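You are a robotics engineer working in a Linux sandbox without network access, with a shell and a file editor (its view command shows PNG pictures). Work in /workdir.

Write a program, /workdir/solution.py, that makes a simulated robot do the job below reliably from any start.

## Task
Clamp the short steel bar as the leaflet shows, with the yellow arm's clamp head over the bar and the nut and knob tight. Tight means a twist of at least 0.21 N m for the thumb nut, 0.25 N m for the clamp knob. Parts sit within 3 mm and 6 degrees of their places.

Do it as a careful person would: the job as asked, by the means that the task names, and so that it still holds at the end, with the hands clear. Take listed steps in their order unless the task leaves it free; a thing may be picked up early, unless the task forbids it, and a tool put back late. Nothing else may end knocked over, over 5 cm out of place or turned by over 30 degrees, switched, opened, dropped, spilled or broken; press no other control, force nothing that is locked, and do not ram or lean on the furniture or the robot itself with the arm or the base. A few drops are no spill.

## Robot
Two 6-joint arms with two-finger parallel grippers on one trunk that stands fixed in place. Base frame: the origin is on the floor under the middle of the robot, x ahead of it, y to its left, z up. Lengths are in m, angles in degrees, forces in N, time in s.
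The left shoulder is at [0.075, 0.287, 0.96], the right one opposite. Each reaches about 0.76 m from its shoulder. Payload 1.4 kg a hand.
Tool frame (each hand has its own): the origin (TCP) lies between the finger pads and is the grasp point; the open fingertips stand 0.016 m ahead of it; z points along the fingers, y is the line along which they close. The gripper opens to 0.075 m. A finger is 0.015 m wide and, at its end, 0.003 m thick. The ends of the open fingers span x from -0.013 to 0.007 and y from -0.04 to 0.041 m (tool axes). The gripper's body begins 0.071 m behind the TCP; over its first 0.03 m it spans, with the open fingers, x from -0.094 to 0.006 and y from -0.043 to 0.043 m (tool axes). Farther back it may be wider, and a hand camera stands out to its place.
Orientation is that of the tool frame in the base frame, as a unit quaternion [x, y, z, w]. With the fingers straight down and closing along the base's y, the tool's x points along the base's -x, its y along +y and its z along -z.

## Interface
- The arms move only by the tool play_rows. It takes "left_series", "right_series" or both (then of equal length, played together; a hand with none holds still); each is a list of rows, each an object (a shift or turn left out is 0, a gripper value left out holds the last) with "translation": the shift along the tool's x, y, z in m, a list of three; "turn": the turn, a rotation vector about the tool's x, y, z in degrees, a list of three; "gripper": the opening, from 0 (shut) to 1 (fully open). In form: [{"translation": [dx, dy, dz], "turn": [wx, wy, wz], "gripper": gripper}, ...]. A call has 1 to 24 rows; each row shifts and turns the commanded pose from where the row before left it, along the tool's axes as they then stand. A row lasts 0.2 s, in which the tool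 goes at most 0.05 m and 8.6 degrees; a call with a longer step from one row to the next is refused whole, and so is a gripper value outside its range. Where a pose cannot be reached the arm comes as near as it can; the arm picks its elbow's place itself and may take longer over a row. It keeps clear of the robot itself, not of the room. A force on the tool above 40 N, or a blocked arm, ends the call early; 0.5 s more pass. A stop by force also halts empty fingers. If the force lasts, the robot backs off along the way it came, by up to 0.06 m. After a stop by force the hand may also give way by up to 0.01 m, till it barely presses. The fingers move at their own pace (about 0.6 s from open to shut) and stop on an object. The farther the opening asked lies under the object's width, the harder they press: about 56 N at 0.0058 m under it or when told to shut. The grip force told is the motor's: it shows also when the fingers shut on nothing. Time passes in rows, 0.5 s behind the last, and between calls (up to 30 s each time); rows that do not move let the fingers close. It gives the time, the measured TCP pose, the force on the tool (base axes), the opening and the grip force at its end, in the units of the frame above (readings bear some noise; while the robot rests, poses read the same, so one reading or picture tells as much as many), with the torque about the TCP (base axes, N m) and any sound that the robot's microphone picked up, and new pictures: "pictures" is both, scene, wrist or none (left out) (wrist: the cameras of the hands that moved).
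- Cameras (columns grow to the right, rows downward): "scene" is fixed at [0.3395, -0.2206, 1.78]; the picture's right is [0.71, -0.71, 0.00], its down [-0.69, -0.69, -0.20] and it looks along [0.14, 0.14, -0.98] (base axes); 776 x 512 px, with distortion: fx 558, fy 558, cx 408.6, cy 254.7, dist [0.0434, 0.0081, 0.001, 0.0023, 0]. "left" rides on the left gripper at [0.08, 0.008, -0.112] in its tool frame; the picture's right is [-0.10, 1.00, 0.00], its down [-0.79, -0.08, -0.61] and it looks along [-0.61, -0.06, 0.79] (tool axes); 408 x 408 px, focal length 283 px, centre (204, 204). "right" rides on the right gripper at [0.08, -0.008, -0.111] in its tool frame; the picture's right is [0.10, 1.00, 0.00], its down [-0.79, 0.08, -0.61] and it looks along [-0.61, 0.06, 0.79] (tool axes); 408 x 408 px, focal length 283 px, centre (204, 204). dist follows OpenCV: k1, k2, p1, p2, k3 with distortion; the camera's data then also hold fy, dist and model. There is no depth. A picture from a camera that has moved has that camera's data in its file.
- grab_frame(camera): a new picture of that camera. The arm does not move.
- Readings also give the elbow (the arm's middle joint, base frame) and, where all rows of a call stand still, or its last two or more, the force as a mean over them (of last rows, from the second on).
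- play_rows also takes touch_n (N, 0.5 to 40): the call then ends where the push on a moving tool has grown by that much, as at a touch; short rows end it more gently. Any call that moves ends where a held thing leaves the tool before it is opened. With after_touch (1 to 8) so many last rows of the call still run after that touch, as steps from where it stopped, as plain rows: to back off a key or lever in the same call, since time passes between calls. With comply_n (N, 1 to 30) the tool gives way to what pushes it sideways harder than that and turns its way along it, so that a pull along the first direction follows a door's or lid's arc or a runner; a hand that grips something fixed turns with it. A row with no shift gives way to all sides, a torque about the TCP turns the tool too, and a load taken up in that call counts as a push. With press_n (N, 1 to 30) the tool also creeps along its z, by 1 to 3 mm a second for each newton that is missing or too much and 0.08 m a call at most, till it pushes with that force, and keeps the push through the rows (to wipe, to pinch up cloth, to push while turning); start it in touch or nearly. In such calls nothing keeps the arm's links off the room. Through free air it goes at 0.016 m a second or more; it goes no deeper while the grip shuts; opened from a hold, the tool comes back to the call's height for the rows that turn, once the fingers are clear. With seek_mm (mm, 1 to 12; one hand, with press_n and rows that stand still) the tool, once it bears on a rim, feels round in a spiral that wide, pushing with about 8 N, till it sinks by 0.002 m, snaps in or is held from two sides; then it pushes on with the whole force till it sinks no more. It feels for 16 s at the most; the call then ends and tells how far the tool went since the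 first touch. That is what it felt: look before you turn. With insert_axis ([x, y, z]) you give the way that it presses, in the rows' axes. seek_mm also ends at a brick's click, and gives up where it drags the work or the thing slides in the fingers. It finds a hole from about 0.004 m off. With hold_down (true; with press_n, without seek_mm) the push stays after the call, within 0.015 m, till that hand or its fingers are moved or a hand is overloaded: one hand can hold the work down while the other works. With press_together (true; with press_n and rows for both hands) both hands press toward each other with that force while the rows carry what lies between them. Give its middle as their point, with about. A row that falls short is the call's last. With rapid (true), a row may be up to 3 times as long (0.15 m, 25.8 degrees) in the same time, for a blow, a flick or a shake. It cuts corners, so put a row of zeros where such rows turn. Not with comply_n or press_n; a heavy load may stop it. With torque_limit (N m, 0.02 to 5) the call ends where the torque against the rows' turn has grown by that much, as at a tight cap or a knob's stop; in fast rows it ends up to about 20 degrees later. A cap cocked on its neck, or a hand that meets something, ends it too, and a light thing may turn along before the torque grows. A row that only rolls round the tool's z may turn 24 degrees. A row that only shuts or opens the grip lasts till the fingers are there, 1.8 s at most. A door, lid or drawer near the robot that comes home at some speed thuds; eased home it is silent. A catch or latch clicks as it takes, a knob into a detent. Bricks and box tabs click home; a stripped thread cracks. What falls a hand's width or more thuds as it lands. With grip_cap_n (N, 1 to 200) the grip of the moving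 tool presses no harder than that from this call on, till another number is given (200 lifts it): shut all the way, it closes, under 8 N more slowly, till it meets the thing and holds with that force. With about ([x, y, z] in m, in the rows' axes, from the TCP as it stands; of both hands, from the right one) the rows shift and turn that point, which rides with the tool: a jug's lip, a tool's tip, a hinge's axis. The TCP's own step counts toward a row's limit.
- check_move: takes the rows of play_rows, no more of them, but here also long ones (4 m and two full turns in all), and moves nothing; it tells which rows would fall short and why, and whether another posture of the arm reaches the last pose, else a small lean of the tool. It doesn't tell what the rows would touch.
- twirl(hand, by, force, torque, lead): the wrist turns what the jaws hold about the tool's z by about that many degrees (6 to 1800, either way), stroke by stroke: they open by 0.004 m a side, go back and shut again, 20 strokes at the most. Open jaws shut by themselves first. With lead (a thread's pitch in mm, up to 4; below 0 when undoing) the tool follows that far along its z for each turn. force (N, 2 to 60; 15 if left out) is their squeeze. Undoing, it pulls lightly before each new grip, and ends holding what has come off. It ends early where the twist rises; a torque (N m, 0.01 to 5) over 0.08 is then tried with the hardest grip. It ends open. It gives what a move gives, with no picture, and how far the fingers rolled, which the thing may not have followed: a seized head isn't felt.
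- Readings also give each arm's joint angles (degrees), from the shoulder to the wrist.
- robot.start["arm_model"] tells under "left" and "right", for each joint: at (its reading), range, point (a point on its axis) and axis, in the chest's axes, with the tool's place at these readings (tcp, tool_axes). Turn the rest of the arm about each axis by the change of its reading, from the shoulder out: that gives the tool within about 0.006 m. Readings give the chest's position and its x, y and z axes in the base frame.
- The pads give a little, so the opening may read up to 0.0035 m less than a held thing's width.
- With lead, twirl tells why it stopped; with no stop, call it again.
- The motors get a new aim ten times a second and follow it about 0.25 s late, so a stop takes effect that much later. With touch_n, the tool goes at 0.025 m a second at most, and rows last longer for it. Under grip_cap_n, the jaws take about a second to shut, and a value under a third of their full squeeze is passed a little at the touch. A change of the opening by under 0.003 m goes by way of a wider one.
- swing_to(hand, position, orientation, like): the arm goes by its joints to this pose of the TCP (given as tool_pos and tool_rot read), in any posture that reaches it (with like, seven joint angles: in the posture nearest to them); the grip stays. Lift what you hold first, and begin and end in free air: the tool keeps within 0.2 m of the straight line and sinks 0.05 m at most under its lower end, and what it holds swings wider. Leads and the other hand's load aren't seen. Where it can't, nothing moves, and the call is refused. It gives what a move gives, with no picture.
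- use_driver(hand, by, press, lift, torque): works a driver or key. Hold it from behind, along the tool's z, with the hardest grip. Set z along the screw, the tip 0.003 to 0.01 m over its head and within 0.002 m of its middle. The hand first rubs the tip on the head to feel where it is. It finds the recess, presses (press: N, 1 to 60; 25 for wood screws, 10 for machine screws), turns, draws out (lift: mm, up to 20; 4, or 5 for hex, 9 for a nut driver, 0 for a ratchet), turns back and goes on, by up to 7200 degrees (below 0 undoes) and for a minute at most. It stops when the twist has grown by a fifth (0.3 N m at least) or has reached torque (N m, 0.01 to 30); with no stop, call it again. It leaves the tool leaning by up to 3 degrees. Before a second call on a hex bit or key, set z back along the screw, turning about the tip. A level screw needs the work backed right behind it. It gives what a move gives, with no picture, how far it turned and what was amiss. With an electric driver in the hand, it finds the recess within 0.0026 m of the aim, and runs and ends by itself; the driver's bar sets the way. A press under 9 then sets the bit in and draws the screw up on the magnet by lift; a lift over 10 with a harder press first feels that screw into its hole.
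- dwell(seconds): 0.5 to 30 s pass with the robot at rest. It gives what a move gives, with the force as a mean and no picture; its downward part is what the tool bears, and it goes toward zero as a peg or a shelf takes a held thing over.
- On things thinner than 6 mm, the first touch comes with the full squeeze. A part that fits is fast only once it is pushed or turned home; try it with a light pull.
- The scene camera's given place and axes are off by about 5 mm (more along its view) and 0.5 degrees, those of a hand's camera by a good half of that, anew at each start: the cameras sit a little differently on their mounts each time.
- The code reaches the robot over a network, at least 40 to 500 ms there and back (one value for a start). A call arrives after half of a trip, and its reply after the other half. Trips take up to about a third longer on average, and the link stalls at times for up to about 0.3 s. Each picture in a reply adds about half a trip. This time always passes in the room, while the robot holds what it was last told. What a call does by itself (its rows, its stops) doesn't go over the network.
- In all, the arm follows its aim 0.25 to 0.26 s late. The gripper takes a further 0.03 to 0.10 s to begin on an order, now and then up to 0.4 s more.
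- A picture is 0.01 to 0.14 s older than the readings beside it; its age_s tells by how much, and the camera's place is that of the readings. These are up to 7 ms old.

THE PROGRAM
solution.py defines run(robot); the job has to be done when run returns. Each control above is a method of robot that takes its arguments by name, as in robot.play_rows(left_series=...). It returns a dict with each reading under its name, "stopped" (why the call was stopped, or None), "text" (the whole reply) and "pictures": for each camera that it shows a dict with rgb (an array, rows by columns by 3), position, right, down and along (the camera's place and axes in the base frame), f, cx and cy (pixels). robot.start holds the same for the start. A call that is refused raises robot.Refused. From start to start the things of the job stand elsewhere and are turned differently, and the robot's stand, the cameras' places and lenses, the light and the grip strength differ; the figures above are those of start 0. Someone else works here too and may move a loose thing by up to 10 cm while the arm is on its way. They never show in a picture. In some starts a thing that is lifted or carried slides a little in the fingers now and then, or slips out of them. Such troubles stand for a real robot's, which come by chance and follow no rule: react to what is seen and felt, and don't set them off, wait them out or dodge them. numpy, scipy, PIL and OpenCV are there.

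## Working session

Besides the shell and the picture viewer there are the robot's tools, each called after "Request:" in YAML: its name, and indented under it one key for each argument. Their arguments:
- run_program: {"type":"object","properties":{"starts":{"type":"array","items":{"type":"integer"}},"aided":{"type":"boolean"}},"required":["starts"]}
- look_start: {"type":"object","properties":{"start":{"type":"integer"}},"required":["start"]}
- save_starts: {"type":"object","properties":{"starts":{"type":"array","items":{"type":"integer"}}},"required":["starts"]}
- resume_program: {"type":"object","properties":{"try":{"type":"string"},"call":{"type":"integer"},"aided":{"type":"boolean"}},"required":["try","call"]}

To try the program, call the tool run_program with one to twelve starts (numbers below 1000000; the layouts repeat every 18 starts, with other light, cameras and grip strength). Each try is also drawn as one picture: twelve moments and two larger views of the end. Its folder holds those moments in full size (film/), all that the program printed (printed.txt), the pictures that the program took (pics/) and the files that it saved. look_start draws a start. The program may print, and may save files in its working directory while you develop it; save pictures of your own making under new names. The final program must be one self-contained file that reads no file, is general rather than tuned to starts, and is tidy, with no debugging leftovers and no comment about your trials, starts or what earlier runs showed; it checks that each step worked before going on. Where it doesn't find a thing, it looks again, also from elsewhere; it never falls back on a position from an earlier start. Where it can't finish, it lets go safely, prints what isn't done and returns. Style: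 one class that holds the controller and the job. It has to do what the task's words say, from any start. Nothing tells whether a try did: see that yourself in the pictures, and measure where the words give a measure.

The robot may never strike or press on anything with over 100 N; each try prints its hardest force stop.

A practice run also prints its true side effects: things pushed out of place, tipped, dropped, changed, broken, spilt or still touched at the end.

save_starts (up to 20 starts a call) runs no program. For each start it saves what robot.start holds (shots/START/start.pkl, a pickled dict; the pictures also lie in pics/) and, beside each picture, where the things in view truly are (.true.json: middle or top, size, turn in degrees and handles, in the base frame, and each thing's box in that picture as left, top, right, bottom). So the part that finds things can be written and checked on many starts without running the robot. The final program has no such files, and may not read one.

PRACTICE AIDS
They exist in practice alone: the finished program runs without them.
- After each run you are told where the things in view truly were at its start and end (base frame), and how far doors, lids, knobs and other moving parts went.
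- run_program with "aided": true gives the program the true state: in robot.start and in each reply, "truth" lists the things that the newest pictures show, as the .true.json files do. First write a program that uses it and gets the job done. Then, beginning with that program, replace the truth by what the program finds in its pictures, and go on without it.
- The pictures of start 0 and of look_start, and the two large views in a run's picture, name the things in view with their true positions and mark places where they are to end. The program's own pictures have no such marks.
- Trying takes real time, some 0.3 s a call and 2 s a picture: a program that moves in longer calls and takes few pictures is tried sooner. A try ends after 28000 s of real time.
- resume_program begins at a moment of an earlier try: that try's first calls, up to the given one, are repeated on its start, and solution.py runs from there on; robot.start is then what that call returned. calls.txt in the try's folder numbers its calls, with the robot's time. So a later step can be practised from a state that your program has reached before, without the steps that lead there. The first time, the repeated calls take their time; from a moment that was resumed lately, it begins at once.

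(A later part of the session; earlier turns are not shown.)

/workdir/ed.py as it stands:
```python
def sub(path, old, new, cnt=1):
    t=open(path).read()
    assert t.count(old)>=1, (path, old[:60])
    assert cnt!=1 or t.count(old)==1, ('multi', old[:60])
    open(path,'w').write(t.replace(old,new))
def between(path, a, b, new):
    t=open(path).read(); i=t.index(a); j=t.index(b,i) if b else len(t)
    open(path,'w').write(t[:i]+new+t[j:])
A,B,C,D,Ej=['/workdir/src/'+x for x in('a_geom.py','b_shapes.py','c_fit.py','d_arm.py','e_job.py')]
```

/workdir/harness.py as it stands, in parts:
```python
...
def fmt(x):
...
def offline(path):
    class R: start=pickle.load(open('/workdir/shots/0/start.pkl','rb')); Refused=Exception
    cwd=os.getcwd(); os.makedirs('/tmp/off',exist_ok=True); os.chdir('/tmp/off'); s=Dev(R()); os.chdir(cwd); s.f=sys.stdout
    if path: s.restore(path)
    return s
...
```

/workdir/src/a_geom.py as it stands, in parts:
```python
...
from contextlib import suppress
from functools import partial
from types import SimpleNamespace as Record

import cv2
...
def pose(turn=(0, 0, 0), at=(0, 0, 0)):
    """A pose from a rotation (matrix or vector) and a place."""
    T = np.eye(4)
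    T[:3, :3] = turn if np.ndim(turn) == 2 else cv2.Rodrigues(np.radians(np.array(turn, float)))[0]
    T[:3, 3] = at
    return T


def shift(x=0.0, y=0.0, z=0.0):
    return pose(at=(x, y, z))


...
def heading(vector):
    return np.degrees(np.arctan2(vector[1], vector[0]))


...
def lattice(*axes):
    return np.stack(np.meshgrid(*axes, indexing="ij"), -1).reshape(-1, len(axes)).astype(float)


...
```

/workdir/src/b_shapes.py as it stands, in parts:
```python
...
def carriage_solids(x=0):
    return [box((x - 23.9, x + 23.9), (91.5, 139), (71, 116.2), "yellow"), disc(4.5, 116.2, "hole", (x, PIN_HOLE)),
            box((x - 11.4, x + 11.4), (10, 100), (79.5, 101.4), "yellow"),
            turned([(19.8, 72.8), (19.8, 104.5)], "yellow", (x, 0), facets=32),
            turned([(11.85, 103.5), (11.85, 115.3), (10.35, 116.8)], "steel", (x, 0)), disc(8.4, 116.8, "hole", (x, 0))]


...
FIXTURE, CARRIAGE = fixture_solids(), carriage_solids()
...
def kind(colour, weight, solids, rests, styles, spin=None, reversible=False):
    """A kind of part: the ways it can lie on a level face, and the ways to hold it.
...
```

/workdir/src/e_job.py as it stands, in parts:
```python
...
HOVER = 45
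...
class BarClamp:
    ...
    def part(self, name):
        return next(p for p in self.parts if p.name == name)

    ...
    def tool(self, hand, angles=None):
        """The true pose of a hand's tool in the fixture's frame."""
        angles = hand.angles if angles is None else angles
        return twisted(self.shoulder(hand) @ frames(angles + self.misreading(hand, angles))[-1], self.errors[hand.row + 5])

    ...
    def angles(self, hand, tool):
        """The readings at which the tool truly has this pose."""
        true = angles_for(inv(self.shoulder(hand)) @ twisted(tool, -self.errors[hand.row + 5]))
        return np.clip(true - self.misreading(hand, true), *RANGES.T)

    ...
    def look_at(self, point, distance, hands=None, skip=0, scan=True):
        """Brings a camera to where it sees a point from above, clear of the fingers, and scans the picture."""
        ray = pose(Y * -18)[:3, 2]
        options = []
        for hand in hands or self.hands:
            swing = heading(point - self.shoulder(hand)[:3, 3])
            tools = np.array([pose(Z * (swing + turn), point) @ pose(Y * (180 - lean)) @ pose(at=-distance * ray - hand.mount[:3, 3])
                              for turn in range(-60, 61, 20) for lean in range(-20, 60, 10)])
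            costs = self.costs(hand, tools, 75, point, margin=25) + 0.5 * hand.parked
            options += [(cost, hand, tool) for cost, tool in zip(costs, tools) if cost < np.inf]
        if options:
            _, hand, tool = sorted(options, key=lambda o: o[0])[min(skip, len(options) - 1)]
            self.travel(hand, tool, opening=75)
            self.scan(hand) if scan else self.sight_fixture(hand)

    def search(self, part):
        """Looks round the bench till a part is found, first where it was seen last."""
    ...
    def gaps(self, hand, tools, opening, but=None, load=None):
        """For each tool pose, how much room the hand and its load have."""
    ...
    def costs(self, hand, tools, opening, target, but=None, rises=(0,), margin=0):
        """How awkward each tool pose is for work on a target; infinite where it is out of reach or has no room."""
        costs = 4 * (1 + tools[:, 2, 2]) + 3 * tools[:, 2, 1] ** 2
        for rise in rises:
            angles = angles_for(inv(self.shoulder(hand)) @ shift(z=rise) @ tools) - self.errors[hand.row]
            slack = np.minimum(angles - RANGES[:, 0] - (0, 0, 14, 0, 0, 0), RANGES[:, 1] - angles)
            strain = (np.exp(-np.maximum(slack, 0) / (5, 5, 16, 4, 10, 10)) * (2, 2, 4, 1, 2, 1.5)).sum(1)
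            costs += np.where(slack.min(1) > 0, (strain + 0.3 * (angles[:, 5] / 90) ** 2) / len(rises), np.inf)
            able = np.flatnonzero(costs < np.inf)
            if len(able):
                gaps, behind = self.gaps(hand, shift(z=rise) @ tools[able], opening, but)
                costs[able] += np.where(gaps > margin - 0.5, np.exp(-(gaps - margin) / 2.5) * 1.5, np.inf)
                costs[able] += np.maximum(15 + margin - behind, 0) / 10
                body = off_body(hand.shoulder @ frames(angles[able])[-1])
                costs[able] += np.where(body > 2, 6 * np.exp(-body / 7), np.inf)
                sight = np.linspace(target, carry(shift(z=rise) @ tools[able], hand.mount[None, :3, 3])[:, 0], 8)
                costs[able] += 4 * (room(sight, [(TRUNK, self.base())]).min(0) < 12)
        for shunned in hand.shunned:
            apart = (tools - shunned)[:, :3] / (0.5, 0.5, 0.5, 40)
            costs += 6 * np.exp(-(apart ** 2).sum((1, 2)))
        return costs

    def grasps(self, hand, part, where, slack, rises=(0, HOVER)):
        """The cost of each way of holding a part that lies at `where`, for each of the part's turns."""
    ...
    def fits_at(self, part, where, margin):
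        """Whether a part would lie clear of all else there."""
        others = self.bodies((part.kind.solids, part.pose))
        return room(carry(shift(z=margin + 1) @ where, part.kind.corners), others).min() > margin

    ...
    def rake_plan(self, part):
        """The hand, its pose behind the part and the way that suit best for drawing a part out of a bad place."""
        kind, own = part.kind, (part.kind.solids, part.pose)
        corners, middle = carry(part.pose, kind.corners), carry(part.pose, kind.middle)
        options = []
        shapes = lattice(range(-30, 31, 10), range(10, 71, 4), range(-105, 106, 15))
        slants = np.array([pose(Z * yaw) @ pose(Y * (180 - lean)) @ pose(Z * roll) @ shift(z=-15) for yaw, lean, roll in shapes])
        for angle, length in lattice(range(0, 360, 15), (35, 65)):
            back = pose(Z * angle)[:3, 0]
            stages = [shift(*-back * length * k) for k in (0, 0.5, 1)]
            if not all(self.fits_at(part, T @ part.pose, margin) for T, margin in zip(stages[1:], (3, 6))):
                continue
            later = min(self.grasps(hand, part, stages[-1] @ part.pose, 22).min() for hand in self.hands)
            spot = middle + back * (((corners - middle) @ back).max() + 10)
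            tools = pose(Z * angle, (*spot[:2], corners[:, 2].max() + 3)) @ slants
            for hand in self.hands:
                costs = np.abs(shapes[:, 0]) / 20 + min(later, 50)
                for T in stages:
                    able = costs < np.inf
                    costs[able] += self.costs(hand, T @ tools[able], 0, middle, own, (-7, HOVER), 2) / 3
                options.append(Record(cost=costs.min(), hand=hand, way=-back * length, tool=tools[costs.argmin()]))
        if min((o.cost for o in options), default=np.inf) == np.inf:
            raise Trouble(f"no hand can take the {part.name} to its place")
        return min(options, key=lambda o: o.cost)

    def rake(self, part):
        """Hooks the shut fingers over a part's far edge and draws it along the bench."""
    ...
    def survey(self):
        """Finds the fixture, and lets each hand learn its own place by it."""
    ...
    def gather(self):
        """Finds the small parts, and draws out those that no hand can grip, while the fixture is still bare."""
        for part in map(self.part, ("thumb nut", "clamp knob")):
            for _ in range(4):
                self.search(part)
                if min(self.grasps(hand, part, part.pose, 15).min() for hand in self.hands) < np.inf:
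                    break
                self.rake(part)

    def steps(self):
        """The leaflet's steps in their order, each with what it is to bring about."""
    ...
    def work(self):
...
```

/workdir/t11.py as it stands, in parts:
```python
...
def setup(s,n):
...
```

```bash
cd /workdir; python3 - <<'E'
from ed import *
between(Ej,"        options = []\n        shapes = lattice(range(-30","        if min((o.cost",'''        shapes = lattice(range(-30, 31, 6), range(11, 66, 3), range(-105, 106, 15))
        slants = np.array([pose(Z * yaw) @ pose(Y * (180 - lean)) @ pose(Z * roll) @ shift(z=-15) for yaw, lean, roll in shapes])
        options = []
        for angle in range(0, 360, 10):
            back = pose(Z * angle)[:3, 0]
            spot = middle + back * (((corners - middle) @ back).max() + 10)
            tools = pose(Z * angle, (*spot[:2], corners[:, 2].max() + 3)) @ slants
            ways = list(takewhile(lambda way: self.fits_at(part, shift(*way) @ part.pose, 0.5), -np.outer((0, 30, 65), back)))
            for hand in self.hands if len(ways) > 1 else []:
                costs = np.zeros(len(tools))
                for way in ways:
                    able = costs < np.inf
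                    costs[able] = np.maximum(costs[able], self.costs(hand, shift(*way) @ tools[able], 0, middle, own, (-5, 18, HOVER), 4))
                    if way.any() and costs.min() < np.inf:
                        later = min(self.grasps(taker, part, shift(*way) @ part.pose, 22).min() for taker in self.hands)
                        total = costs + np.abs(shapes[:, 0]) / 15 + min(later, 50)
                        options.append(Record(cost=total.min(), hand=hand, way=way, tool=tools[total.argmin()]))
''')
sub(Ej,"np.where(gaps > margin - 0.5,","np.where(gaps > margin / 2 - 0.5,")
sub(A,"from functools import partial\n","from functools import partial\nfrom itertools import takewhile\n")
E
cat > t24.py <<'E'
from t11 import *
def show(tag):
    p=s.part('clamp knob'); t=time.time()
    try: r=s.rake_plan(p)
    except Trouble as e: print(tag,e); return
    own=(p.kind.solids,p.pose)
    print(tag,fmt(r),'head %.0f'%heading(r.tool[:3,2]),'x',r.tool[:3,0].round(2),'gaps',s.gaps(r.hand,np.array([shift(z=z)@r.tool for z in(-5,18,45)]),0,own)[0],'q',s.angles(r.hand,r.tool).round(),'%.0fs'%(time.time()-t))
for n in (1,13,4):
    F=setup(s,n); show(f'{n} early')
    for q in s.parts[:6]: q.pose=None
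    s.frame=FIXTURE+carriage_solids(0); s.part('index pin').pose=shift(0,115,86.2); s.part('ram').pose=shift(0,0,55.4)
    s.parts[0].pose=shift(0,38,12); s.parts[1].pose=shift(0,-38,12); s.parts[2].pose=shift(0,-94,12); s.parts[3].pose=shift(0,-110,38); s.parts[4].pose=shift(0,-1.5,30.4)
    show(f'{n} late')
for c in('runs/036_start1/ck/v0010r.pkl','runs/036_start19/ck/v0010r.pkl','runs/036_start1/ck/end.pkl'):
    s=offline(c); s.log=lambda *a:None; show(c)
E
python3 t24.py
```

```text
1 early rake(right cost10.1 way[-15. -26.  -0.] <140.0 126.4 37.3 y165 t62>) head 60 x [-0.87  0.23 -0.44] gaps [ 7.01  9.   12.24] q [23. 80. 33.  5.  7. 64.] 3s
1 late rake(right cost12.4 way[  5.2 -29.5  -0. ] <130.0 129.1 38.0 y8 t59>) head 106 x [ 0.97  0.14 -0.22] gaps [5.91 5.91 7.97] q [ 20.  84.  22.  23. -34. -99.] 3s
13 early rake(right cost10.6 way[ -5.2 -29.5  -0. ] <122.9 141.3 40.5 y170 t47>) head 80 x [-0.98  0.17 -0.  ] gaps [ 9.46  9.46 11.23] q [ 18.  77.  30.  27. -12.  78.] 3s
13 late rake(right cost9.5 way[ 11.3 -64.   -0. ] <116.6 139.4 38.0 y-128 t59>) head 100 x [-0.41 -0.53 -0.74] gaps [ 6.15 11.14 11.6 ] q [ 17.  81.  22.  24. -32.   8.] 3s
4 early rake(right cost9.6 way[-11.3 -64.   -0. ] <127.8 141.4 39.9 y180 t50>) head 80 x [-0.98  0.   -0.2 ] gaps [12.62 12.62 17.63] q [ 18.  77.  30.  24. -13.  64.] 4s
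4 late rake(right cost8.7 way[ -0. -65.  -0.] <124.6 140.3 38.0 y-153 t59>) head 90 x [-0.71 -0.36 -0.61] gaps [ 7.49 11.6  14.24] q [ 17.  77.  33.  14. -24.  30.] 3s
runs/036_start1/ck/v0010r.pkl rake(right cost11.6 way[-15. -26.  -0.] <142.3 128.0 37.4 y165 t62>) head 60 x [-0.87  0.23 -0.44] gaps [ 7.27 10.43 13.53] q [22. 85. 23. 12.  5. 67.] 3s
runs/036_start19/ck/v0010r.pkl rake(right cost10.9 way[-15. -26.  -0.] <142.1 126.7 37.4 y165 t62>) head 60 x [-0.87  0.23 -0.44] gaps [ 8.08 10.74 13.8 ] q [22. 84. 25. 12.  6. 68.] 3s
runs/036_start1/ck/end.pkl rake(right cost12.9 way[-15. -26.  -0.] <136.9 127.4 37.4 y171 t62>) head 66 x [-0.89  0.14 -0.44] gaps [10.01 10.59 13.67] q [21. 85. 23. 12. -1. 64.] 2s
```

```bash
cd /workdir; python3 - <<'E'
from ed import *
sub(Ej,'''        for part in map(self.part, ("thumb nut", "clamp knob")):
            for _ in range(4):
                self.search(part)
                if min(self.grasps(hand, part, part.pose, 15).min() for hand in self.hands) < np.inf:
                    break
                self.rake(part)
''','''        for part in map(self.part, ("thumb nut", "clamp knob")):
            with suppress(Trouble):
                for _ in range(4):
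                    self.search(part)
                    if min(self.grasps(hand, part, part.pose, 15).min() for hand in self.hands) < np.inf:
                        break
                    self.rake(part)
''')
E
cat > cfg.py <<'E'
START=int(os.getcwd().split('start')[-1])
def job(s):
    s.rng=np.random.default_rng(START)
    s.survey(); s.gather()
E
```

```text
(no output)
```

Request:
run_program:
  starts: [1,19,13,4]
  aided: true

```text
start 1: the program ran to its end; ended at 68 s after 26 calls; force stops 0; side effects: none; picture: runs/037_start1/film.png
truly, at the start (base frame, m): vee block middle [0.329, 0.34, 0.755], turned -94.0 degrees; vee block middle [0.256, 0.147, 0.755], turned -67.0 degrees; end stop middle [0.206, 0.241, 0.753], turned 86.0 degrees; short steel bar middle [0.361, 0.183, 0.76], turned -45.0 degrees; index pin middle [0.636, -0.106, 0.767], turned -45.0 degrees; small ram middle [0.679, -0.148, 0.776], turned -45.0 degrees; thumb nut middle [0.534, -0.162, 0.748], turned -137.0 degrees; clamp knob middle [0.699, -0.011, 0.754], turned -61.0 degrees; small clamp arm middle [0.483, 0.143, 0.832], slid to 0.0 (shut 0.0, open 0.164); leaflet middle [0.608, 0.319, 0.873], turned -49.0 degrees; steel pinion middle [0.099, 0.488, 0.748], turned -45.0 degrees
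truly, at the end (base frame, m): vee block middle [0.329, 0.34, 0.755], turned -94.0 degrees; vee block middle [0.256, 0.147, 0.755], turned -67.0 degrees; end stop middle [0.206, 0.241, 0.753], turned 86.0 degrees; short steel bar middle [0.361, 0.183, 0.76], turned -45.0 degrees; index pin middle [0.636, -0.106, 0.767], turned -45.0 degrees; small ram middle [0.679, -0.148, 0.776], turned -45.0 degrees; clamp knob middle [0.679, -0.019, 0.754], turned -61.0 degrees; small clamp arm middle [0.483, 0.143, 0.832], slid to 0.0 (shut 0.0, open 0.164); shaft collar middle [0.155, 0.559, 0.748], turned -45.0 degrees; leaflet middle [0.608, 0.319, 0.873], turned -49.0 degrees; flat parts box right side middle [-0.015, 0.562, 0.741], turned to 0.0 degrees (shut 90.0, open 0.0)
truly, parts that move: small clamp arm slides from 0 (shut) to 164 (open) mm: 0 at the start, 0 to 0 on the way, 0 at the end; flat parts box right back ear turns from 90 (shut) to 0 (open) degrees: 0 at the start, 0 to 0 on the way, 0 at the end; flat parts box right side turns from 90 (shut) to 0 (open) degrees: 0 at the start, 0 to 0 on the way, 0 at the end; flat parts box right lid wing turns from 90 (shut) to 0 (open) degrees: 0 at the start, 0 to 0 on the way, 0 at the end

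start 19: the program ran to its end; ended at 63 s after 21 calls; force stops 0; side effects: none; picture: runs/037_start19/film.png
truly, at the start (base frame, m): vee block middle [0.329, 0.34, 0.755], turned -94.0 degrees; vee block middle [0.256, 0.147, 0.755], turned -67.0 degrees; end stop middle [0.206, 0.241, 0.753], turned 86.0 degrees; short steel bar middle [0.361, 0.183, 0.76], turned -45.0 degrees; index pin middle [0.636, -0.106, 0.767], turned -45.0 degrees; small ram middle [0.679, -0.148, 0.776], turned -45.0 degrees; thumb nut middle [0.534, -0.162, 0.748], turned -137.0 degrees; clamp knob middle [0.699, -0.011, 0.754], turned -61.0 degrees; small clamp arm middle [0.483, 0.143, 0.832], slid to 0.0 (shut 0.0, open 0.164)
truly, at the end (base frame, m): vee block middle [0.329, 0.34, 0.755], turned -94.0 degrees; vee block middle [0.256, 0.147, 0.755], turned -67.0 degrees; end stop middle [0.206, 0.241, 0.753], turned 86.0 degrees; short steel bar middle [0.361, 0.183, 0.76], turned -45.0 degrees; index pin middle [0.636, -0.106, 0.767], turned -45.0 degrees; small ram middle [0.679, -0.148, 0.776], turned -45.0 degrees; thumb nut middle [0.534, -0.162, 0.748], turned -137.0 degrees; clamp knob middle [0.678, -0.019, 0.754], turned -61.0 degrees; small clamp arm middle [0.483, 0.143, 0.832], slid to 0.0 (shut 0.0, open 0.164); shaft collar middle [0.155, 0.559, 0.748], turned -45.0 degrees; leaflet middle [0.608, 0.319, 0.873], turned -49.0 degrees; flat parts box right back ear middle [0.043, 0.62, 0.741], turned to 0.0 degrees (shut 90.0, open 0.0); flat parts box right side middle [-0.015, 0.562, 0.741], turned to 0.0 degrees (shut 90.0, open 0.0); flat parts box right lid wing middle [0.093, 0.684, 0.741], turned to 0.0 degrees (shut 90.0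, open 0.0)
truly, parts that move: small clamp arm slides from 0 (shut) to 164 (open) mm: 0 at the start, 0 to 0 on the way, 0 at the end; flat parts box right back ear turns from 90 (shut) to 0 (open) degrees: 0 at the start, 0 to 0 on the way, 0 at the end; flat parts box right side turns from 90 (shut) to 0 (open) degrees: 0 at the start, 0 to 0 on the way, 0 at the end; flat parts box right lid wing turns from 90 (shut) to 0 (open) degrees: 0 at the start, 0 to 0 on the way, 0 at the end

start 13: the program ran to its end; ended at 56 s after 22 calls; force stops 0; side effects: none; picture: runs/037_start13/film.png
truly, at the start (base frame, m): vee block middle [0.232, 0.055, 0.755], turned 54.0 degrees; vee block middle [0.181, 0.133, 0.755], turned 24.0 degrees; end stop middle [0.325, 0.241, 0.753], turned -134.0 degrees; short steel bar middle [0.326, 0.148, 0.76], turned -45.0 degrees; index pin middle [0.601, -0.141, 0.767], turned -45.0 degrees; small ram middle [0.644, -0.184, 0.776], turned -45.0 degrees; thumb nut middle [0.658, -0.284, 0.748], turned -44.0 degrees; clamp knob middle [0.662, -0.03, 0.754], turned -47.0 degrees; small clamp arm middle [0.447, 0.108, 0.832], slid to 0.0 (shut 0.0, open 0.164)
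truly, at the end (base frame, m): end stop middle [0.325, 0.241, 0.753], turned -134.0 degrees; short steel bar middle [0.326, 0.148, 0.76], turned -45.0 degrees; index pin middle [0.601, -0.141, 0.767], turned -45.0 degrees; small ram middle [0.644, -0.184, 0.776], turned -45.0 degrees; thumb nut middle [0.658, -0.284, 0.748], turned -44.0 degrees; clamp knob middle [0.641, -0.038, 0.754], turned -47.0 degrees; small clamp arm middle [0.447, 0.108, 0.832], slid to 0.0 (shut 0.0, open 0.164); leaflet middle [0.715, 0.254, 0.873], turned -40.0 degrees
truly, parts that move: small clamp arm slides from 0 (shut) to 164 (open) mm: 0 at the start, 0 to 0 on the way, 0 at the end

start 4: the program ran to its end; ended at 56 s after 19 calls; force stops 0; side effects: none; picture: runs/037_start4/film.png
truly, at the start (base frame, m): vee block middle [0.22, 0.052, 0.755], turned 3.0 degrees; vee block middle [0.263, 0.191, 0.755], turned 178.0 degrees; end stop middle [0.274, 0.31, 0.753], turned 168.0 degrees; short steel bar middle [0.326, 0.148, 0.76], turned -45.0 degrees; index pin middle [0.601, -0.141, 0.767], turned -45.0 degrees; small ram middle [0.644, -0.184, 0.776], turned -45.0 degrees; thumb nut middle [0.619, -0.263, 0.748], turned -63.0 degrees; clamp knob middle [0.666, -0.033, 0.754], turned -73.0 degrees; small clamp arm middle [0.447, 0.108, 0.832], slid to 0.0 (shut 0.0, open 0.164); leaflet middle [0.531, 0.299, 0.873], turned -48.0 degrees
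truly, at the end (base frame, m): vee block middle [0.22, 0.052, 0.755], turned 3.0 degrees; end stop middle [0.274, 0.31, 0.753], turned 168.0 degrees; short steel bar middle [0.326, 0.148, 0.76], turned -45.0 degrees; index pin middle [0.601, -0.141, 0.767], turned -45.0 degrees; small ram middle [0.644, -0.184, 0.776], turned -45.0 degrees; thumb nut middle [0.619, -0.263, 0.748], turned -63.0 degrees; clamp knob middle [0.622, -0.06, 0.754], turned -73.0 degrees; small clamp arm middle [0.447, 0.108, 0.832], slid to 0.0 (shut 0.0, open 0.164); leaflet middle [0.531, 0.299, 0.873], turned -48.0 degrees; flat parts box right back ear middle [0.007, 0.585, 0.741], turned to 0.0 degrees (shut 90.0, open 0.0); flat parts box right lid wing middle [0.057, 0.648, 0.741], turned to 0.0 degrees (shut 90.0, open 0.0)
truly, parts that move: small clamp arm slides from 0 (shut) to 164 (open) mm: 0 at the start, 0 to 0 on the way, 0 at the end; flat parts box right back ear turns from 90 (shut) to 0 (open) degrees: 0 at the start, 0 to 0 on the way, 0 at the end; flat parts box right lid wing turns from 90 (shut) to 0 (open) degrees: 0 at the start, 0 to 0 on the way, 0 at the end
```

```bash
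cd /workdir; P="<rake_plan|= clamp knob|settle False|Trouble|Error" W=150 ./sm 4
```

```text
== /workdir/runs/037_start1
= clamp knob <133.8 113.3 0.0 y-0 t0> up0 sh0.56 cov0.92 ev13 true [131.6 111.8  14. ] y-16 t0 err [ 2.2  1.5 -0.3]
<rake_plan rake(right cost11.5 way[-15. -26.  -0.] <142.2 127.9 37.4 y165 t62>) 2.8s
= clamp knob <133.1 113.1 0.0 y0 t0> up0 sh0.48 cov1.00 ev24 true [131.6 111.8  14. ] y-16 t0 err [ 1.4  1.2 -0.3]
= clamp knob <132.0 112.2 0.0 y0 t0> up0 sh0.45 cov0.98 ev21 true [131.6 111.8  14. ] y-16 t0 err [ 0.4  0.4 -0.3]
= clamp knob <133.9 111.8 0.0 y0 t0> up0 sh0.40 cov0.93 ev13 true [131.6 111.8  14. ] y-16 t0 err [ 2.3 -0.  -0.3]
= clamp knob <124.6 93.9 0.0 y0 t0> up0 sh0.61 cov0.92 ev24 true [123.1  92.   14. ] y-16 t0 err [ 1.4  1.9 -0.3]
== /workdir/runs/037_start13
= clamp knob <121.1 123.7 0.0 y0 t0> up0 sh0.55 cov0.88 ev8 true [119.6 122.4  14. ] y-2 t0 err [ 1.5  1.2 -0.3]
<rake_plan rake(right cost10.9 way[-10.3 -28.2  -0. ] <128.5 140.3 39.4 y175 t53>) 3.5s
= clamp knob <121.4 123.3 0.0 y-0 t0> up0 sh0.45 cov0.91 ev15 true [119.6 122.4  14. ] y-2 t0 err [ 1.8  0.8 -0.3]
= clamp knob <121.7 124.0 0.0 y0 t0> up0 sh0.39 cov0.93 ev12 true [119.6 122.4  14. ] y-2 t0 err [ 2.   1.5 -0.3]
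= clamp knob <122.3 124.2 0.0 y-0 t0> up0 sh0.38 cov0.95 ev12 true [119.6 122.4  14. ] y-2 t0 err [ 2.7  1.8 -0.3]
settle False @18 [-0.8 -0.8 -2.9]
= clamp knob <110.5 102.5 0.0 y-0 t0> up0 sh0.53 cov0.92 ev19 true [110.4 101.9  14. ] y-2 t0 err [ 0.1  0.6 -0.3]
== /workdir/runs/037_start19
= clamp knob <133.7 112.2 0.0 y0 t0> up0 sh0.47 cov0.78 ev3 true [131.6 111.8  14. ] y-16 t0 err [ 2.1  0.3 -0.3]
<rake_plan rake(right cost10.9 way[-15. -26.  -0.] <142.1 126.7 37.4 y165 t62>) 3.0s
= clamp knob <133.0 113.2 0.0 y0 t0> up0 sh0.50 cov0.99 ev25 true [131.6 111.8  14. ] y-16 t0 err [ 1.3  1.4 -0.3]
= clamp knob <132.0 112.8 0.0 y0 t0> up0 sh0.45 cov0.98 ev21 true [131.6 111.8  14. ] y-16 t0 err [ 0.4  1.  -0.3]
= clamp knob <133.7 111.6 0.0 y0 t0> up0 sh0.38 cov0.92 ev11 true [131.6 111.8  14. ] y-16 t0 err [ 2.1 -0.2 -0.3]
= clamp knob <124.3 92.3 0.0 y0 t0> up0 sh0.58 cov0.93 ev23 true [122.4  91.3  14. ] y-16 t0 err [ 1.8  1.  -0.3]
== /workdir/runs/037_start4
= clamp knob <125.1 124.1 0.0 y-0 t0> up0 sh0.53 cov0.96 ev13 true [124.6 123.2  14. ] y-28 t0 err [ 0.6  0.9 -0.3]
<rake_plan rake(right cost9.3 way[-11.3 -64.   -0. ] <128.3 142.4 40.0 y180 t50>) 4.0s
= clamp knob <123.5 122.4 0.0 y-0 t0> up0 sh0.45 cov0.96 ev17 true [124.6 123.2  14. ] y-28 t0 err [-1.  -0.8 -0.3]
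= clamp knob <125.0 124.1 0.0 y0 t0> up0 sh0.43 cov0.95 ev14 true [124.6 123.2  14. ] y-28 t0 err [ 0.4  1.  -0.3]
= clamp knob <125.5 124.4 0.0 y0 t0> up0 sh0.43 cov0.93 ev16 true [124.6 123.2  14. ] y-28 t0 err [ 0.9  1.2 -0.3]
= clamp knob <113.6 73.3 0.0 y-0 t0> up0 sh0.62 cov0.94 ev27 true [112.5  72.9  14. ] y-28 t0 err [ 1.1  0.4 -0.3]
```

```bash
cd /workdir; cat > cfg.py <<'E'
START=int(os.getcwd().split('start')[-1])
def job(s):
    s.rng=np.random.default_rng(START)
    s.drops={'end stop':1,'thumb nut':1,'steel bar':1,'index pin':1,'ram':1,'clamp knob':1}
    s.work()
E
```

```text
(no output)
```

Request:
run_program:
  starts: [5,11,12,16]
  aided: true

```text
start 5: the program ran to its end; ended at 427 s after 195 calls; force stops 0; side effects: none; picture: runs/038_start5/film.png
truly, at the start (base frame, m): vee block middle [0.301, 0.201, 0.755], turned 26.0 degrees; vee block middle [0.195, 0.072, 0.755], turned 87.0 degrees; end stop middle [0.192, 0.186, 0.753], turned -61.0 degrees; short steel bar middle [0.326, 0.148, 0.76], turned -45.0 degrees; index pin middle [0.601, -0.141, 0.767], turned -45.0 degrees; small ram middle [0.644, -0.184, 0.776], turned -45.0 degrees; thumb nut middle [0.712, -0.224, 0.748], turned 102.0 degrees; clamp knob middle [0.506, -0.232, 0.754], turned 156.0 degrees; small clamp arm middle [0.447, 0.108, 0.832], slid to 0.0 (shut 0.0, open 0.164); leaflet middle [0.641, 0.237, 0.873], turned -37.0 degrees
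truly, at the end (base frame, m): vee block middle [0.464, -0.058, 0.767], turned -45.0 degrees; vee block middle [0.518, -0.004, 0.767], turned -45.0 degrees; end stop middle [0.426, -0.098, 0.765], turned 135.0 degrees; short steel bar middle [0.326, 0.148, 0.76], turned -45.0 degrees; index pin middle [0.601, -0.141, 0.767], turned -45.0 degrees; small ram middle [0.644, -0.184, 0.776], turned -45.0 degrees; thumb nut middle [0.885, -0.056, 0.748], turned 88.0 degrees; clamp knob middle [0.506, -0.232, 0.754], turned 156.0 degrees; shaft collar middle [0.12, 0.523, 0.748], turned -45.0 degrees; small clamp arm middle [0.447, 0.108, 0.832], slid to 0.0 (shut 0.0, open 0.164); leaflet middle [0.641, 0.237, 0.873], turned -37.0 degrees
truly, parts that move: small clamp arm slides from 0 (shut) to 164 (open) mm: 0 at the start, 0 to 0 on the way, 0 at the end; flat parts box right lid wing turns from 90 (shut) to 0 (open) degrees: 0 at the start, 0 to 0 on the way, 0 at the end; flat parts box right back ear turns from 90 (shut) to 0 (open) degrees: 0 at the start, 0 to 0 on the way, 0 at the end; flat parts box right side turns from 90 (shut) to 0 (open) degrees: 0 at the start, 0 to 0 on the way, 0 at the end
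Stopped: no hand can take the thumb nut to its place. Not done: thumb nut tight; bar in the vees at the stop; clamp arm between its marks; index pin in; ram in the clamp head; clamp knob tight.

start 11: the program ran to its end; ended at 378 s after 161 calls; force stops 0; side effects: none; picture: runs/038_start11/film.png
truly, at the start (base frame, m): vee block middle [0.244, 0.062, 0.755], turned -115.0 degrees; vee block middle [0.347, 0.278, 0.755], turned 104.0 degrees; end stop middle [0.195, 0.182, 0.753], turned -24.0 degrees; short steel bar middle [0.326, 0.148, 0.76], turned -45.0 degrees; index pin middle [0.601, -0.141, 0.767], turned -45.0 degrees; small ram middle [0.644, -0.184, 0.776], turned -45.0 degrees; thumb nut middle [0.535, -0.173, 0.748], turned -90.0 degrees; clamp knob middle [0.717, -0.197, 0.754], turned 47.0 degrees; small clamp arm middle [0.447, 0.108, 0.832], slid to 0.0 (shut 0.0, open 0.164); leaflet middle [0.635, 0.292, 0.873], turned -50.0 degrees
truly, at the end (base frame, m): vee block middle [0.519, -0.005, 0.767], turned 135.0 degrees; vee block middle [0.465, -0.058, 0.767], turned 135.0 degrees; end stop middle [0.195, 0.182, 0.753], turned -24.0 degrees; short steel bar middle [0.326, 0.148, 0.76], turned -45.0 degrees; index pin middle [0.601, -0.141, 0.767], turned -45.0 degrees; small ram middle [0.644, -0.184, 0.776], turned -45.0 degrees; thumb nut middle [0.535, -0.173, 0.748], turned -90.0 degrees; clamp knob middle [0.717, -0.197, 0.754], turned 47.0 degrees; shaft collar middle [0.12, 0.523, 0.748], turned -45.0 degrees; small clamp arm middle [0.447, 0.108, 0.832], slid to 0.0 (shut 0.0, open 0.164); leaflet middle [0.635, 0.292, 0.873], turned -50.0 degrees; flat parts box right side middle [-0.05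, 0.527, 0.741], turned to 0.0 degrees (shut 90.0, open 0.0)
truly, parts that move: small clamp arm slides from 0 (shut) to 164 (open) mm: 0 at the start, 0 to 0 on the way, 0 at the end; flat parts box right back ear turns from 90 (shut) to 0 (open) degrees: 0 at the start, 0 to 0 on the way, 0 at the end; flat parts box right lid wing turns from 90 (shut) to 0 (open) degrees: 0 at the start, 0 to 0 on the way, 0 at the end; flat parts box right side turns from 90 (shut) to 0 (open) degrees: 0 at the start, 0 to 0 on the way, 0 at the end
Stopped: the end stop is not in its place. Not done: end stop on its stud and dowel; thumb nut tight; bar in the vees at the stop; clamp arm between its marks; index pin in; ram in the clamp head; clamp knob tight.

start 12: the program ran to its end; ended at 464 s after 131 calls; force stops 0; side effects: none; picture: runs/038_start12/film.png
truly, at the start (base frame, m): vee block middle [0.339, 0.24, 0.755], turned -14.0 degrees; vee block middle [0.216, 0.064, 0.755], turned -123.0 degrees; short steel bar middle [0.361, 0.113, 0.76], turned -45.0 degrees; index pin middle [0.636, -0.177, 0.767], turned -45.0 degrees; small ram middle [0.679, -0.219, 0.776], turned -45.0 degrees; thumb nut middle [0.653, -0.328, 0.748], turned -27.0 degrees; clamp knob middle [0.545, -0.237, 0.754], turned 38.0 degrees; small clamp arm middle [0.483, 0.073, 0.832], slid to 0.0 (shut 0.0, open 0.164); leaflet middle [0.593, 0.25, 0.873], turned -45.0 degrees
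truly, at the end (base frame, m): vee block middle [0.5, -0.094, 0.767], turned -45.0 degrees; vee block middle [0.554, -0.04, 0.767], turned 135.0 degrees; end stop middle [0.209, 0.171, 0.753], turned 24.0 degrees; short steel bar middle [0.361, 0.113, 0.76], turned -45.0 degrees; index pin middle [0.636, -0.177, 0.767], turned -45.0 degrees; small ram middle [0.679, -0.219, 0.776], turned -45.0 degrees; thumb nut middle [0.653, -0.328, 0.748], turned -27.0 degrees; clamp knob middle [0.545, -0.237, 0.754], turned 38.0 degrees; shaft collar middle [0.155, 0.488, 0.748], turned -45.0 degrees; flat parts box right back ear middle [0.043, 0.549, 0.741], turned to 0.0 degrees (shut 90.0, open 0.0); flat parts box right lid wing middle [0.093, 0.613, 0.741], turned to 0.0 degrees (shut 90.0, open 0.0); leaflet middle [0.593, 0.25, 0.873], turned -45.0 degrees; flat parts box right side middle [-0.015, 0.492, 0.741], turned to 0.0 degrees (shut 90.0, open 0.0); small clamp arm middle [0.483, 0.073, 0.832], slid to 0.0 (shut 0.0, open 0.164); leaflet middle [0.236, 0.78, 0.873], turned -45.0 degrees; flat parts box right front ear middle [-0.074, 0.432, 0.741], turned to -0.0 degrees (shut 90.0, open 0.0)
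truly, parts that move: small clamp arm slides from 0 (shut) to 164 (open) mm: 0 at the start, 0 to 0 on the way, 0 at the end; flat parts box right back ear turns from 90 (shut) to 0 (open) degrees: 0 at the start, 0 to 0 on the way, 0 at the end; flat parts box right lid wing turns from 90 (shut) to 0 (open) degrees: 0 at the start, 0 to 0 on the way, 0 at the end; flat parts box right side turns from 90 (shut) to 0 (open) degrees: 0 at the start, 0 to 0 on the way, 0 at the end; flat parts box right front ear turns from 90 (shut) to 0 (open) degrees: -0 at the start, -0 to -0 on the way, -0 at the end
Stopped: the end stop is not in its place. Not done: end stop on its stud and dowel; thumb nut tight; bar in the vees at the stop; clamp arm between its marks; index pin in; ram in the clamp head; clamp knob tight.

start 16: the program ran to its end; ended at 234 s after 102 calls; force stops 0; side effects: cl stop on the floor; picture: runs/038_start16/film.png
truly, at the start (base frame, m): vee block middle [0.247, -0.155, 0.755], turned -80.0 degrees; vee block middle [0.529, -0.123, 0.755], turned -118.0 degrees; end stop middle [0.324, -0.066, 0.753], turned 134.0 degrees; short steel bar middle [0.385, -0.176, 0.76], turned -90.0 degrees; index pin middle [0.375, -0.575, 0.767], turned -90.0 degrees; small ram middle [0.375, -0.635, 0.776], turned -90.0 degrees; thumb nut middle [0.485, -0.675, 0.748], turned -64.0 degrees; clamp knob middle [0.257, -0.638, 0.754], turned 145.0 degrees; small clamp arm middle [0.443, -0.29, 0.832], slid to 0.0 (shut 0.0, open 0.164); brass flange middle [0.325, 0.235, 0.749], turned -90.0 degrees; flat parts box right front ear middle [0.303, 0.358, 0.741], turned to -0.0 degrees (shut 90.0, open 0.0); flat parts box right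 side middle [0.387, 0.358, 0.741], turned to 0.0 degrees (shut 90.0, open 0.0); steel pinion middle [0.415, 0.225, 0.748], turned -90.0 degrees; flat parts box right back ear middle [0.469, 0.358, 0.741], turned to 0.0 degrees (shut 90.0, open 0.0); flat parts box front wall middle [0.305, 0.475, 0.741], turned to -0.0 degrees (shut 90.0, open 0.0); flat parts box wall top middle [0.281, 0.475, 0.741], turned to -0.0 degrees (shut 90.0, open 0.0)
truly, at the end (base frame, m): vee block middle [0.413, -0.42, 0.767], turned 90.0 degrees; vee block middle [0.337, -0.42, 0.767], turned 90.0 degrees; end stop middle [-0.183, -0.818, 0.013], turned -79.0 degrees; short steel bar middle [0.385, -0.176, 0.76], turned -90.0 degrees; index pin middle [0.375, -0.575, 0.767], turned -90.0 degrees; small ram middle [0.375, -0.635, 0.776], turned -90.0 degrees; thumb nut middle [0.485, -0.675, 0.748], turned -64.0 degrees; clamp knob middle [0.257, -0.638, 0.754], turned 145.0 degrees; small clamp arm middle [0.443, -0.29, 0.832], slid to 0.0 (shut 0.0, open 0.164)
truly, parts that move: small clamp arm slides from 0 (shut) to 164 (open) mm: 0 at the start, 0 to 0 on the way, 0 at the end; flat parts box right front ear turns from 90 (shut) to 0 (open) degrees: -0 at the start, -0 to -0 on the way, -0 at the end; flat parts box right side turns from 90 (shut) to 0 (open) degrees: 0 at the start, 0 to 0 on the way, 0 at the end; flat parts box right back ear turns from 90 (shut) to 0 (open) degrees: 0 at the start, 0 to 0 on the way, 0 at the end; flat parts box front wall turns from 90 (shut) to 0 (open) degrees: -0 at the start, -0 to -0 on the way, -0 at the end; flat parts box wall top turns from 90 (shut) to 0 (open) degrees: -0 at the start, -0 to -0 on the way, -0 at the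 end; flat parts box inner wall turns from 90 (shut) to 0 (open) degrees: 0 at the start, 0 to 0 on the way, 0 at the end; flat parts box back wall turns from 90 (shut) to 0 (open) degrees: -0 at the start, -0 to -0 on the way, -0 at the end
Stopped: the end stop was not found. Not done: end stop on its stud and dowel; thumb nut tight; bar in the vees at the stop; clamp arm between its marks; index pin in; ram in the clamp head; clamp knob tight.
```

```bash
cd /workdir; ./ev 4
```

```text
== /workdir/runs/038_start11
<plan move(left lean-20 w64 cost6.5 to<-135.0 -75.0 12.1 y-90 t0> relay) 4.1s
<pick False 2.3s
<plan move(right lean-20 w64 cost7.9 to<-73.7 -64.3 13.2 y30 t5> relay) 4.1s
<pick False 1.5s
<plan move(left lean-30 w64 cost11.1 to<-135.0 -75.0 12.1 y-90 t0> relay) 4.0s
<pick False 1.3s
<plan move(left lean-40 w28 cost12.9 to<-135.0 -75.0 12.1 y0 t0> relay) 3.9s
#100 left hand out of reach, approached as far as the arm can: row 16 (row 16: the arm would meet the robot's 
<pick False 1.4s
<plan move(left lean-10 w64 cost13.1 to<-135.0 -75.0 12.1 y-90 t0> relay) 3.7s
<pick False 1.2s
<plan move(right lean-30 w64 cost13.4 to<-245.0 -110.0 0.1 y0 t0> relay) 4.3s
<pick False 1.5s
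<plan move(right lean-15 w64 cost18.0 to<-75.0 -65.0 12.1 y30 t0> relay) 2.8s
#116 right hand out of reach, approached as far as the arm can: row 21 (row 21: the arm would meet the robot's
#117 swing_to  <-368.7 -57.9 132.0 y-158 t15> F [-3.9 -6.  -1. ] w74.6  
#119 right hand out of reach, approached as far as the arm can: row 1 (row 1: the arm would meet the robot's b
#120 swing_to  <-368.9 -57.3 129.8 y-158 t15> F [-3.1 -5.6 -1.2] w74.6  
#121 right hand out of reach, approached as far as the arm can: row 1 (row 1: the arm would meet the robot's b
#122 swing_to  <-368.9 -57.4 129.2 y-158 t15> F [-0.7 -2.3 -1.4] w74.6  
<pick False 2.3s
<plan move(left lean-30 w64 cost19.2 to<-135.0 -75.0 12.1 y-90 t0> relay) 3.5s
<pick False 1.2s
<plan move(left lean-40 w28 cost20.3 to<-135.0 -75.0 12.1 y0 t0> relay) 4.2s
#131 left hand out of reach, approached as far as the arm can: row 16 (row 16: the arm would meet the robot's 
<pick False 1.6s
<plan move(left lean-10 w64 cost21.5 to<-135.0 -75.0 12.1 y-90 t0> relay) 4.5s
<pick False 1.2s
<plan move(right lean-30 w64 cost22.7 to<-245.0 -110.0 0.1 y0 t0> relay) 3.9s
#144 right hand out of reach, approached as far as the arm can: row 19 (row 19: the arm would meet the robot's
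#145 swing_to  <-356.2 -58.1 130.0 y-159 t30> F [-6.  -6.3 -0.7] w74.6  
<pick False 1.6s
<plan move(right lean-15 w64 cost27.4 to<-75.0 -65.0 12.1 y30 t0> relay) 4.4s
#149 right hand out of reach, approached as far as the arm can: row 20 (row 20: the arm would meet the robot's
#150 swing_to  <-368.6 -58.6 136.2 y-158 t15> F [-2.7 -4.7 -0.2] w74.6  
#152 right hand out of reach, approached as far as the arm can: row 1 (row 1: the arm would meet the robot's b
#153 swing_to  <-368.4 -58.7 130.9 y-158 t15> F [0.7 2.8 1.2] w74.6  
#154 right hand out of reach, approached as far as the arm can: row 1 (row 1: the arm would meet the robot's b
REFUSED swing_to it found no way there; nothing moved
<pick False 2.3s
Trouble the end stop is not in its place
#158  {'grip_cap_n': 200} <-369.3 -57.0 165.3 y-158 t15> F [-1.7 -3.2 -0.6] w74.6  
CK end call 160 clock 378.2 cpu 114
== /workdir/runs/038_start12
<plan move(left lean-15 w45 cost6.7 to<-245.0 -110.0 -0.5 y30 t0> relay) 3.3s
<plan move(left lean-20 w64 cost5.8 to<-244.3 -108.7 1.2 y60 t5> relay) 4.3s
<pick False 1.4s
<plan move(left lean-40 w64 cost9.2 to<-165.0 -55.0 12.1 y-90 t0> relay) 12.3s
<pick False 1.7s
<plan move(left lean35 w28 cost8.8 to<-75.0 -65.0 12.1 y120 t0> relay) 12.8s
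<pick False 1.7s
<plan move(left lean-35 w28 cost8.3 to<-244.2 -111.3 2.8 y30 t5> relay) 11.1s
<pick False 1.0s
<plan move(left lean70 w28 cost11.5 to<-77.8 -66.6 17.6 y120 t10> relay) 12.9s
<pick False 1.0s
<plan move(right lean90 w28 cost12.2 to<-258.0 -110.0 32.0 y90 t90> relay) 13.7s
<pick False 2.6s
<plan move(left lean-40 w28 cost14.7 to<-244.2 -111.3 2.8 y30 t5> relay) 13.4s
<pick False 1.0s
<plan move(left lean35 w28 cost15.1 to<-75.0 -65.0 12.1 y120 t0> relay) 9.5s
<pick False 1.9s
<plan move(left lean-15 w64 cost15.3 to<-245.0 -110.0 0.1 y60 t0> relay) 7.3s
<pick False 0.8s
<plan move(left lean90 w28 cost20.0 to<-258.0 -110.0 32.0 y90 t90> relay) 13.1s
<pick False 2.7s
<plan move(left lean-20 w28 cost16.8 to<-245.0 -110.0 0.1 y30 t0> relay) 12.7s
<pick False 2.2s
<plan move(left lean55 w28 cost20.4 to<-75.0 -65.0 12.1 y120 t0> relay) 13.2s
<pick False 0.7s
Trouble the end stop is not in its place
CK end call 131 clock 463.8 cpu 210
== /workdir/runs/038_start16
FORCED DROP end stop <-0.7 -94.0 143.1 y-180 t1>
#65  {'grip_cap_n': 200} <-0.9 -111.2 168.8 y-90 t5> F [ 0.3  1.  -0.1] w74.8  
sits False @66 fit(0.09 11) [ 7.   1.  -1.1  1.2 -0.4 -1. ] true [ 398. -558. -727.] y11 t0 err [-398.  464.  
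sits False @67 fit(0.07 9) [-0.3 -0.6  0.2 -0.9 -3.   1.5] true [ 398. -558. -727.] y11 t0 err [-398.  464.  7
sits False @68 fit(0.09 14) [ 6.3 -1.6  1.3 -2.7 -0.9  0.1] true [ 398. -558. -727.] y11 t0 err [-398.  464.  
Trouble the end stop was not found
#100  {'grip_cap_n': 200} <-317.5 98.7 126.3 y-87 t10> F [-0.5 -0.3 -0.9] w74.8  
CK end call 102 clock 233.5 cpu 50
== /workdir/runs/038_start5
<plan move(left lean-15 w45 cost14.9 to<-135.0 -75.0 11.5 y0 t0> relay) 3.0s
#72   <-211.2 40.3 179.2 y-38 t25> F [-6.8 -8.2 -3. ] w0.0 stopped in row 9 (right hand): the held thing left 
#74  {'grip_cap_n': 200} <-210.9 40.2 177.5 y-38 t25> F [0.6 0.6 0.2] w75.1  
<plan move(left lean-25 w28 cost6.2 to<-135.0 -75.0 12.1 y-0 t0> relay) 3.8s
<pick False 1.2s
<plan move(left lean-40 w28 cost10.9 to<-135.0 -76.5 14.8 y0 t5> relay) 4.2s
<plan move(left lean-30 w64 cost9.9 to<-135.0 -75.0 12.1 y-90 t0> relay) 14.1s
<pick False 3.2s
#170 swing_to  <0.7 -114.7 49.3 y-90 t14> F [-0.1 -0.3 -0.1] w74.6  
FORCED DROP end stop <0.6 -94.1 25.6 y180 t1>
#171  {'grip_cap_n': 200} <0.7 -114.8 49.3 y-90 t14> F [-1.2  1.1 -0.2] w74.6  
#184 swing_to  <170.9 8.0 116.5 y-106 t45> F [-0.6 -1.4 -1.4] w75.0  
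FORCED DROP thumb nut <172.7 15.0 99.4 y164 t0>
#185  {'grip_cap_n': 200} <170.9 8.1 116.6 y-106 t45> F [-0.3  0.2 -0.5] w75.0  
Trouble no hand can take the thumb nut to its place
#193  {'grip_cap_n': 200} <-73.7 -68.9 160.9 y-97 t20> F [1.6 1.3 1.2] w75.0  
CK end call 195 clock 426.5 cpu 101
```

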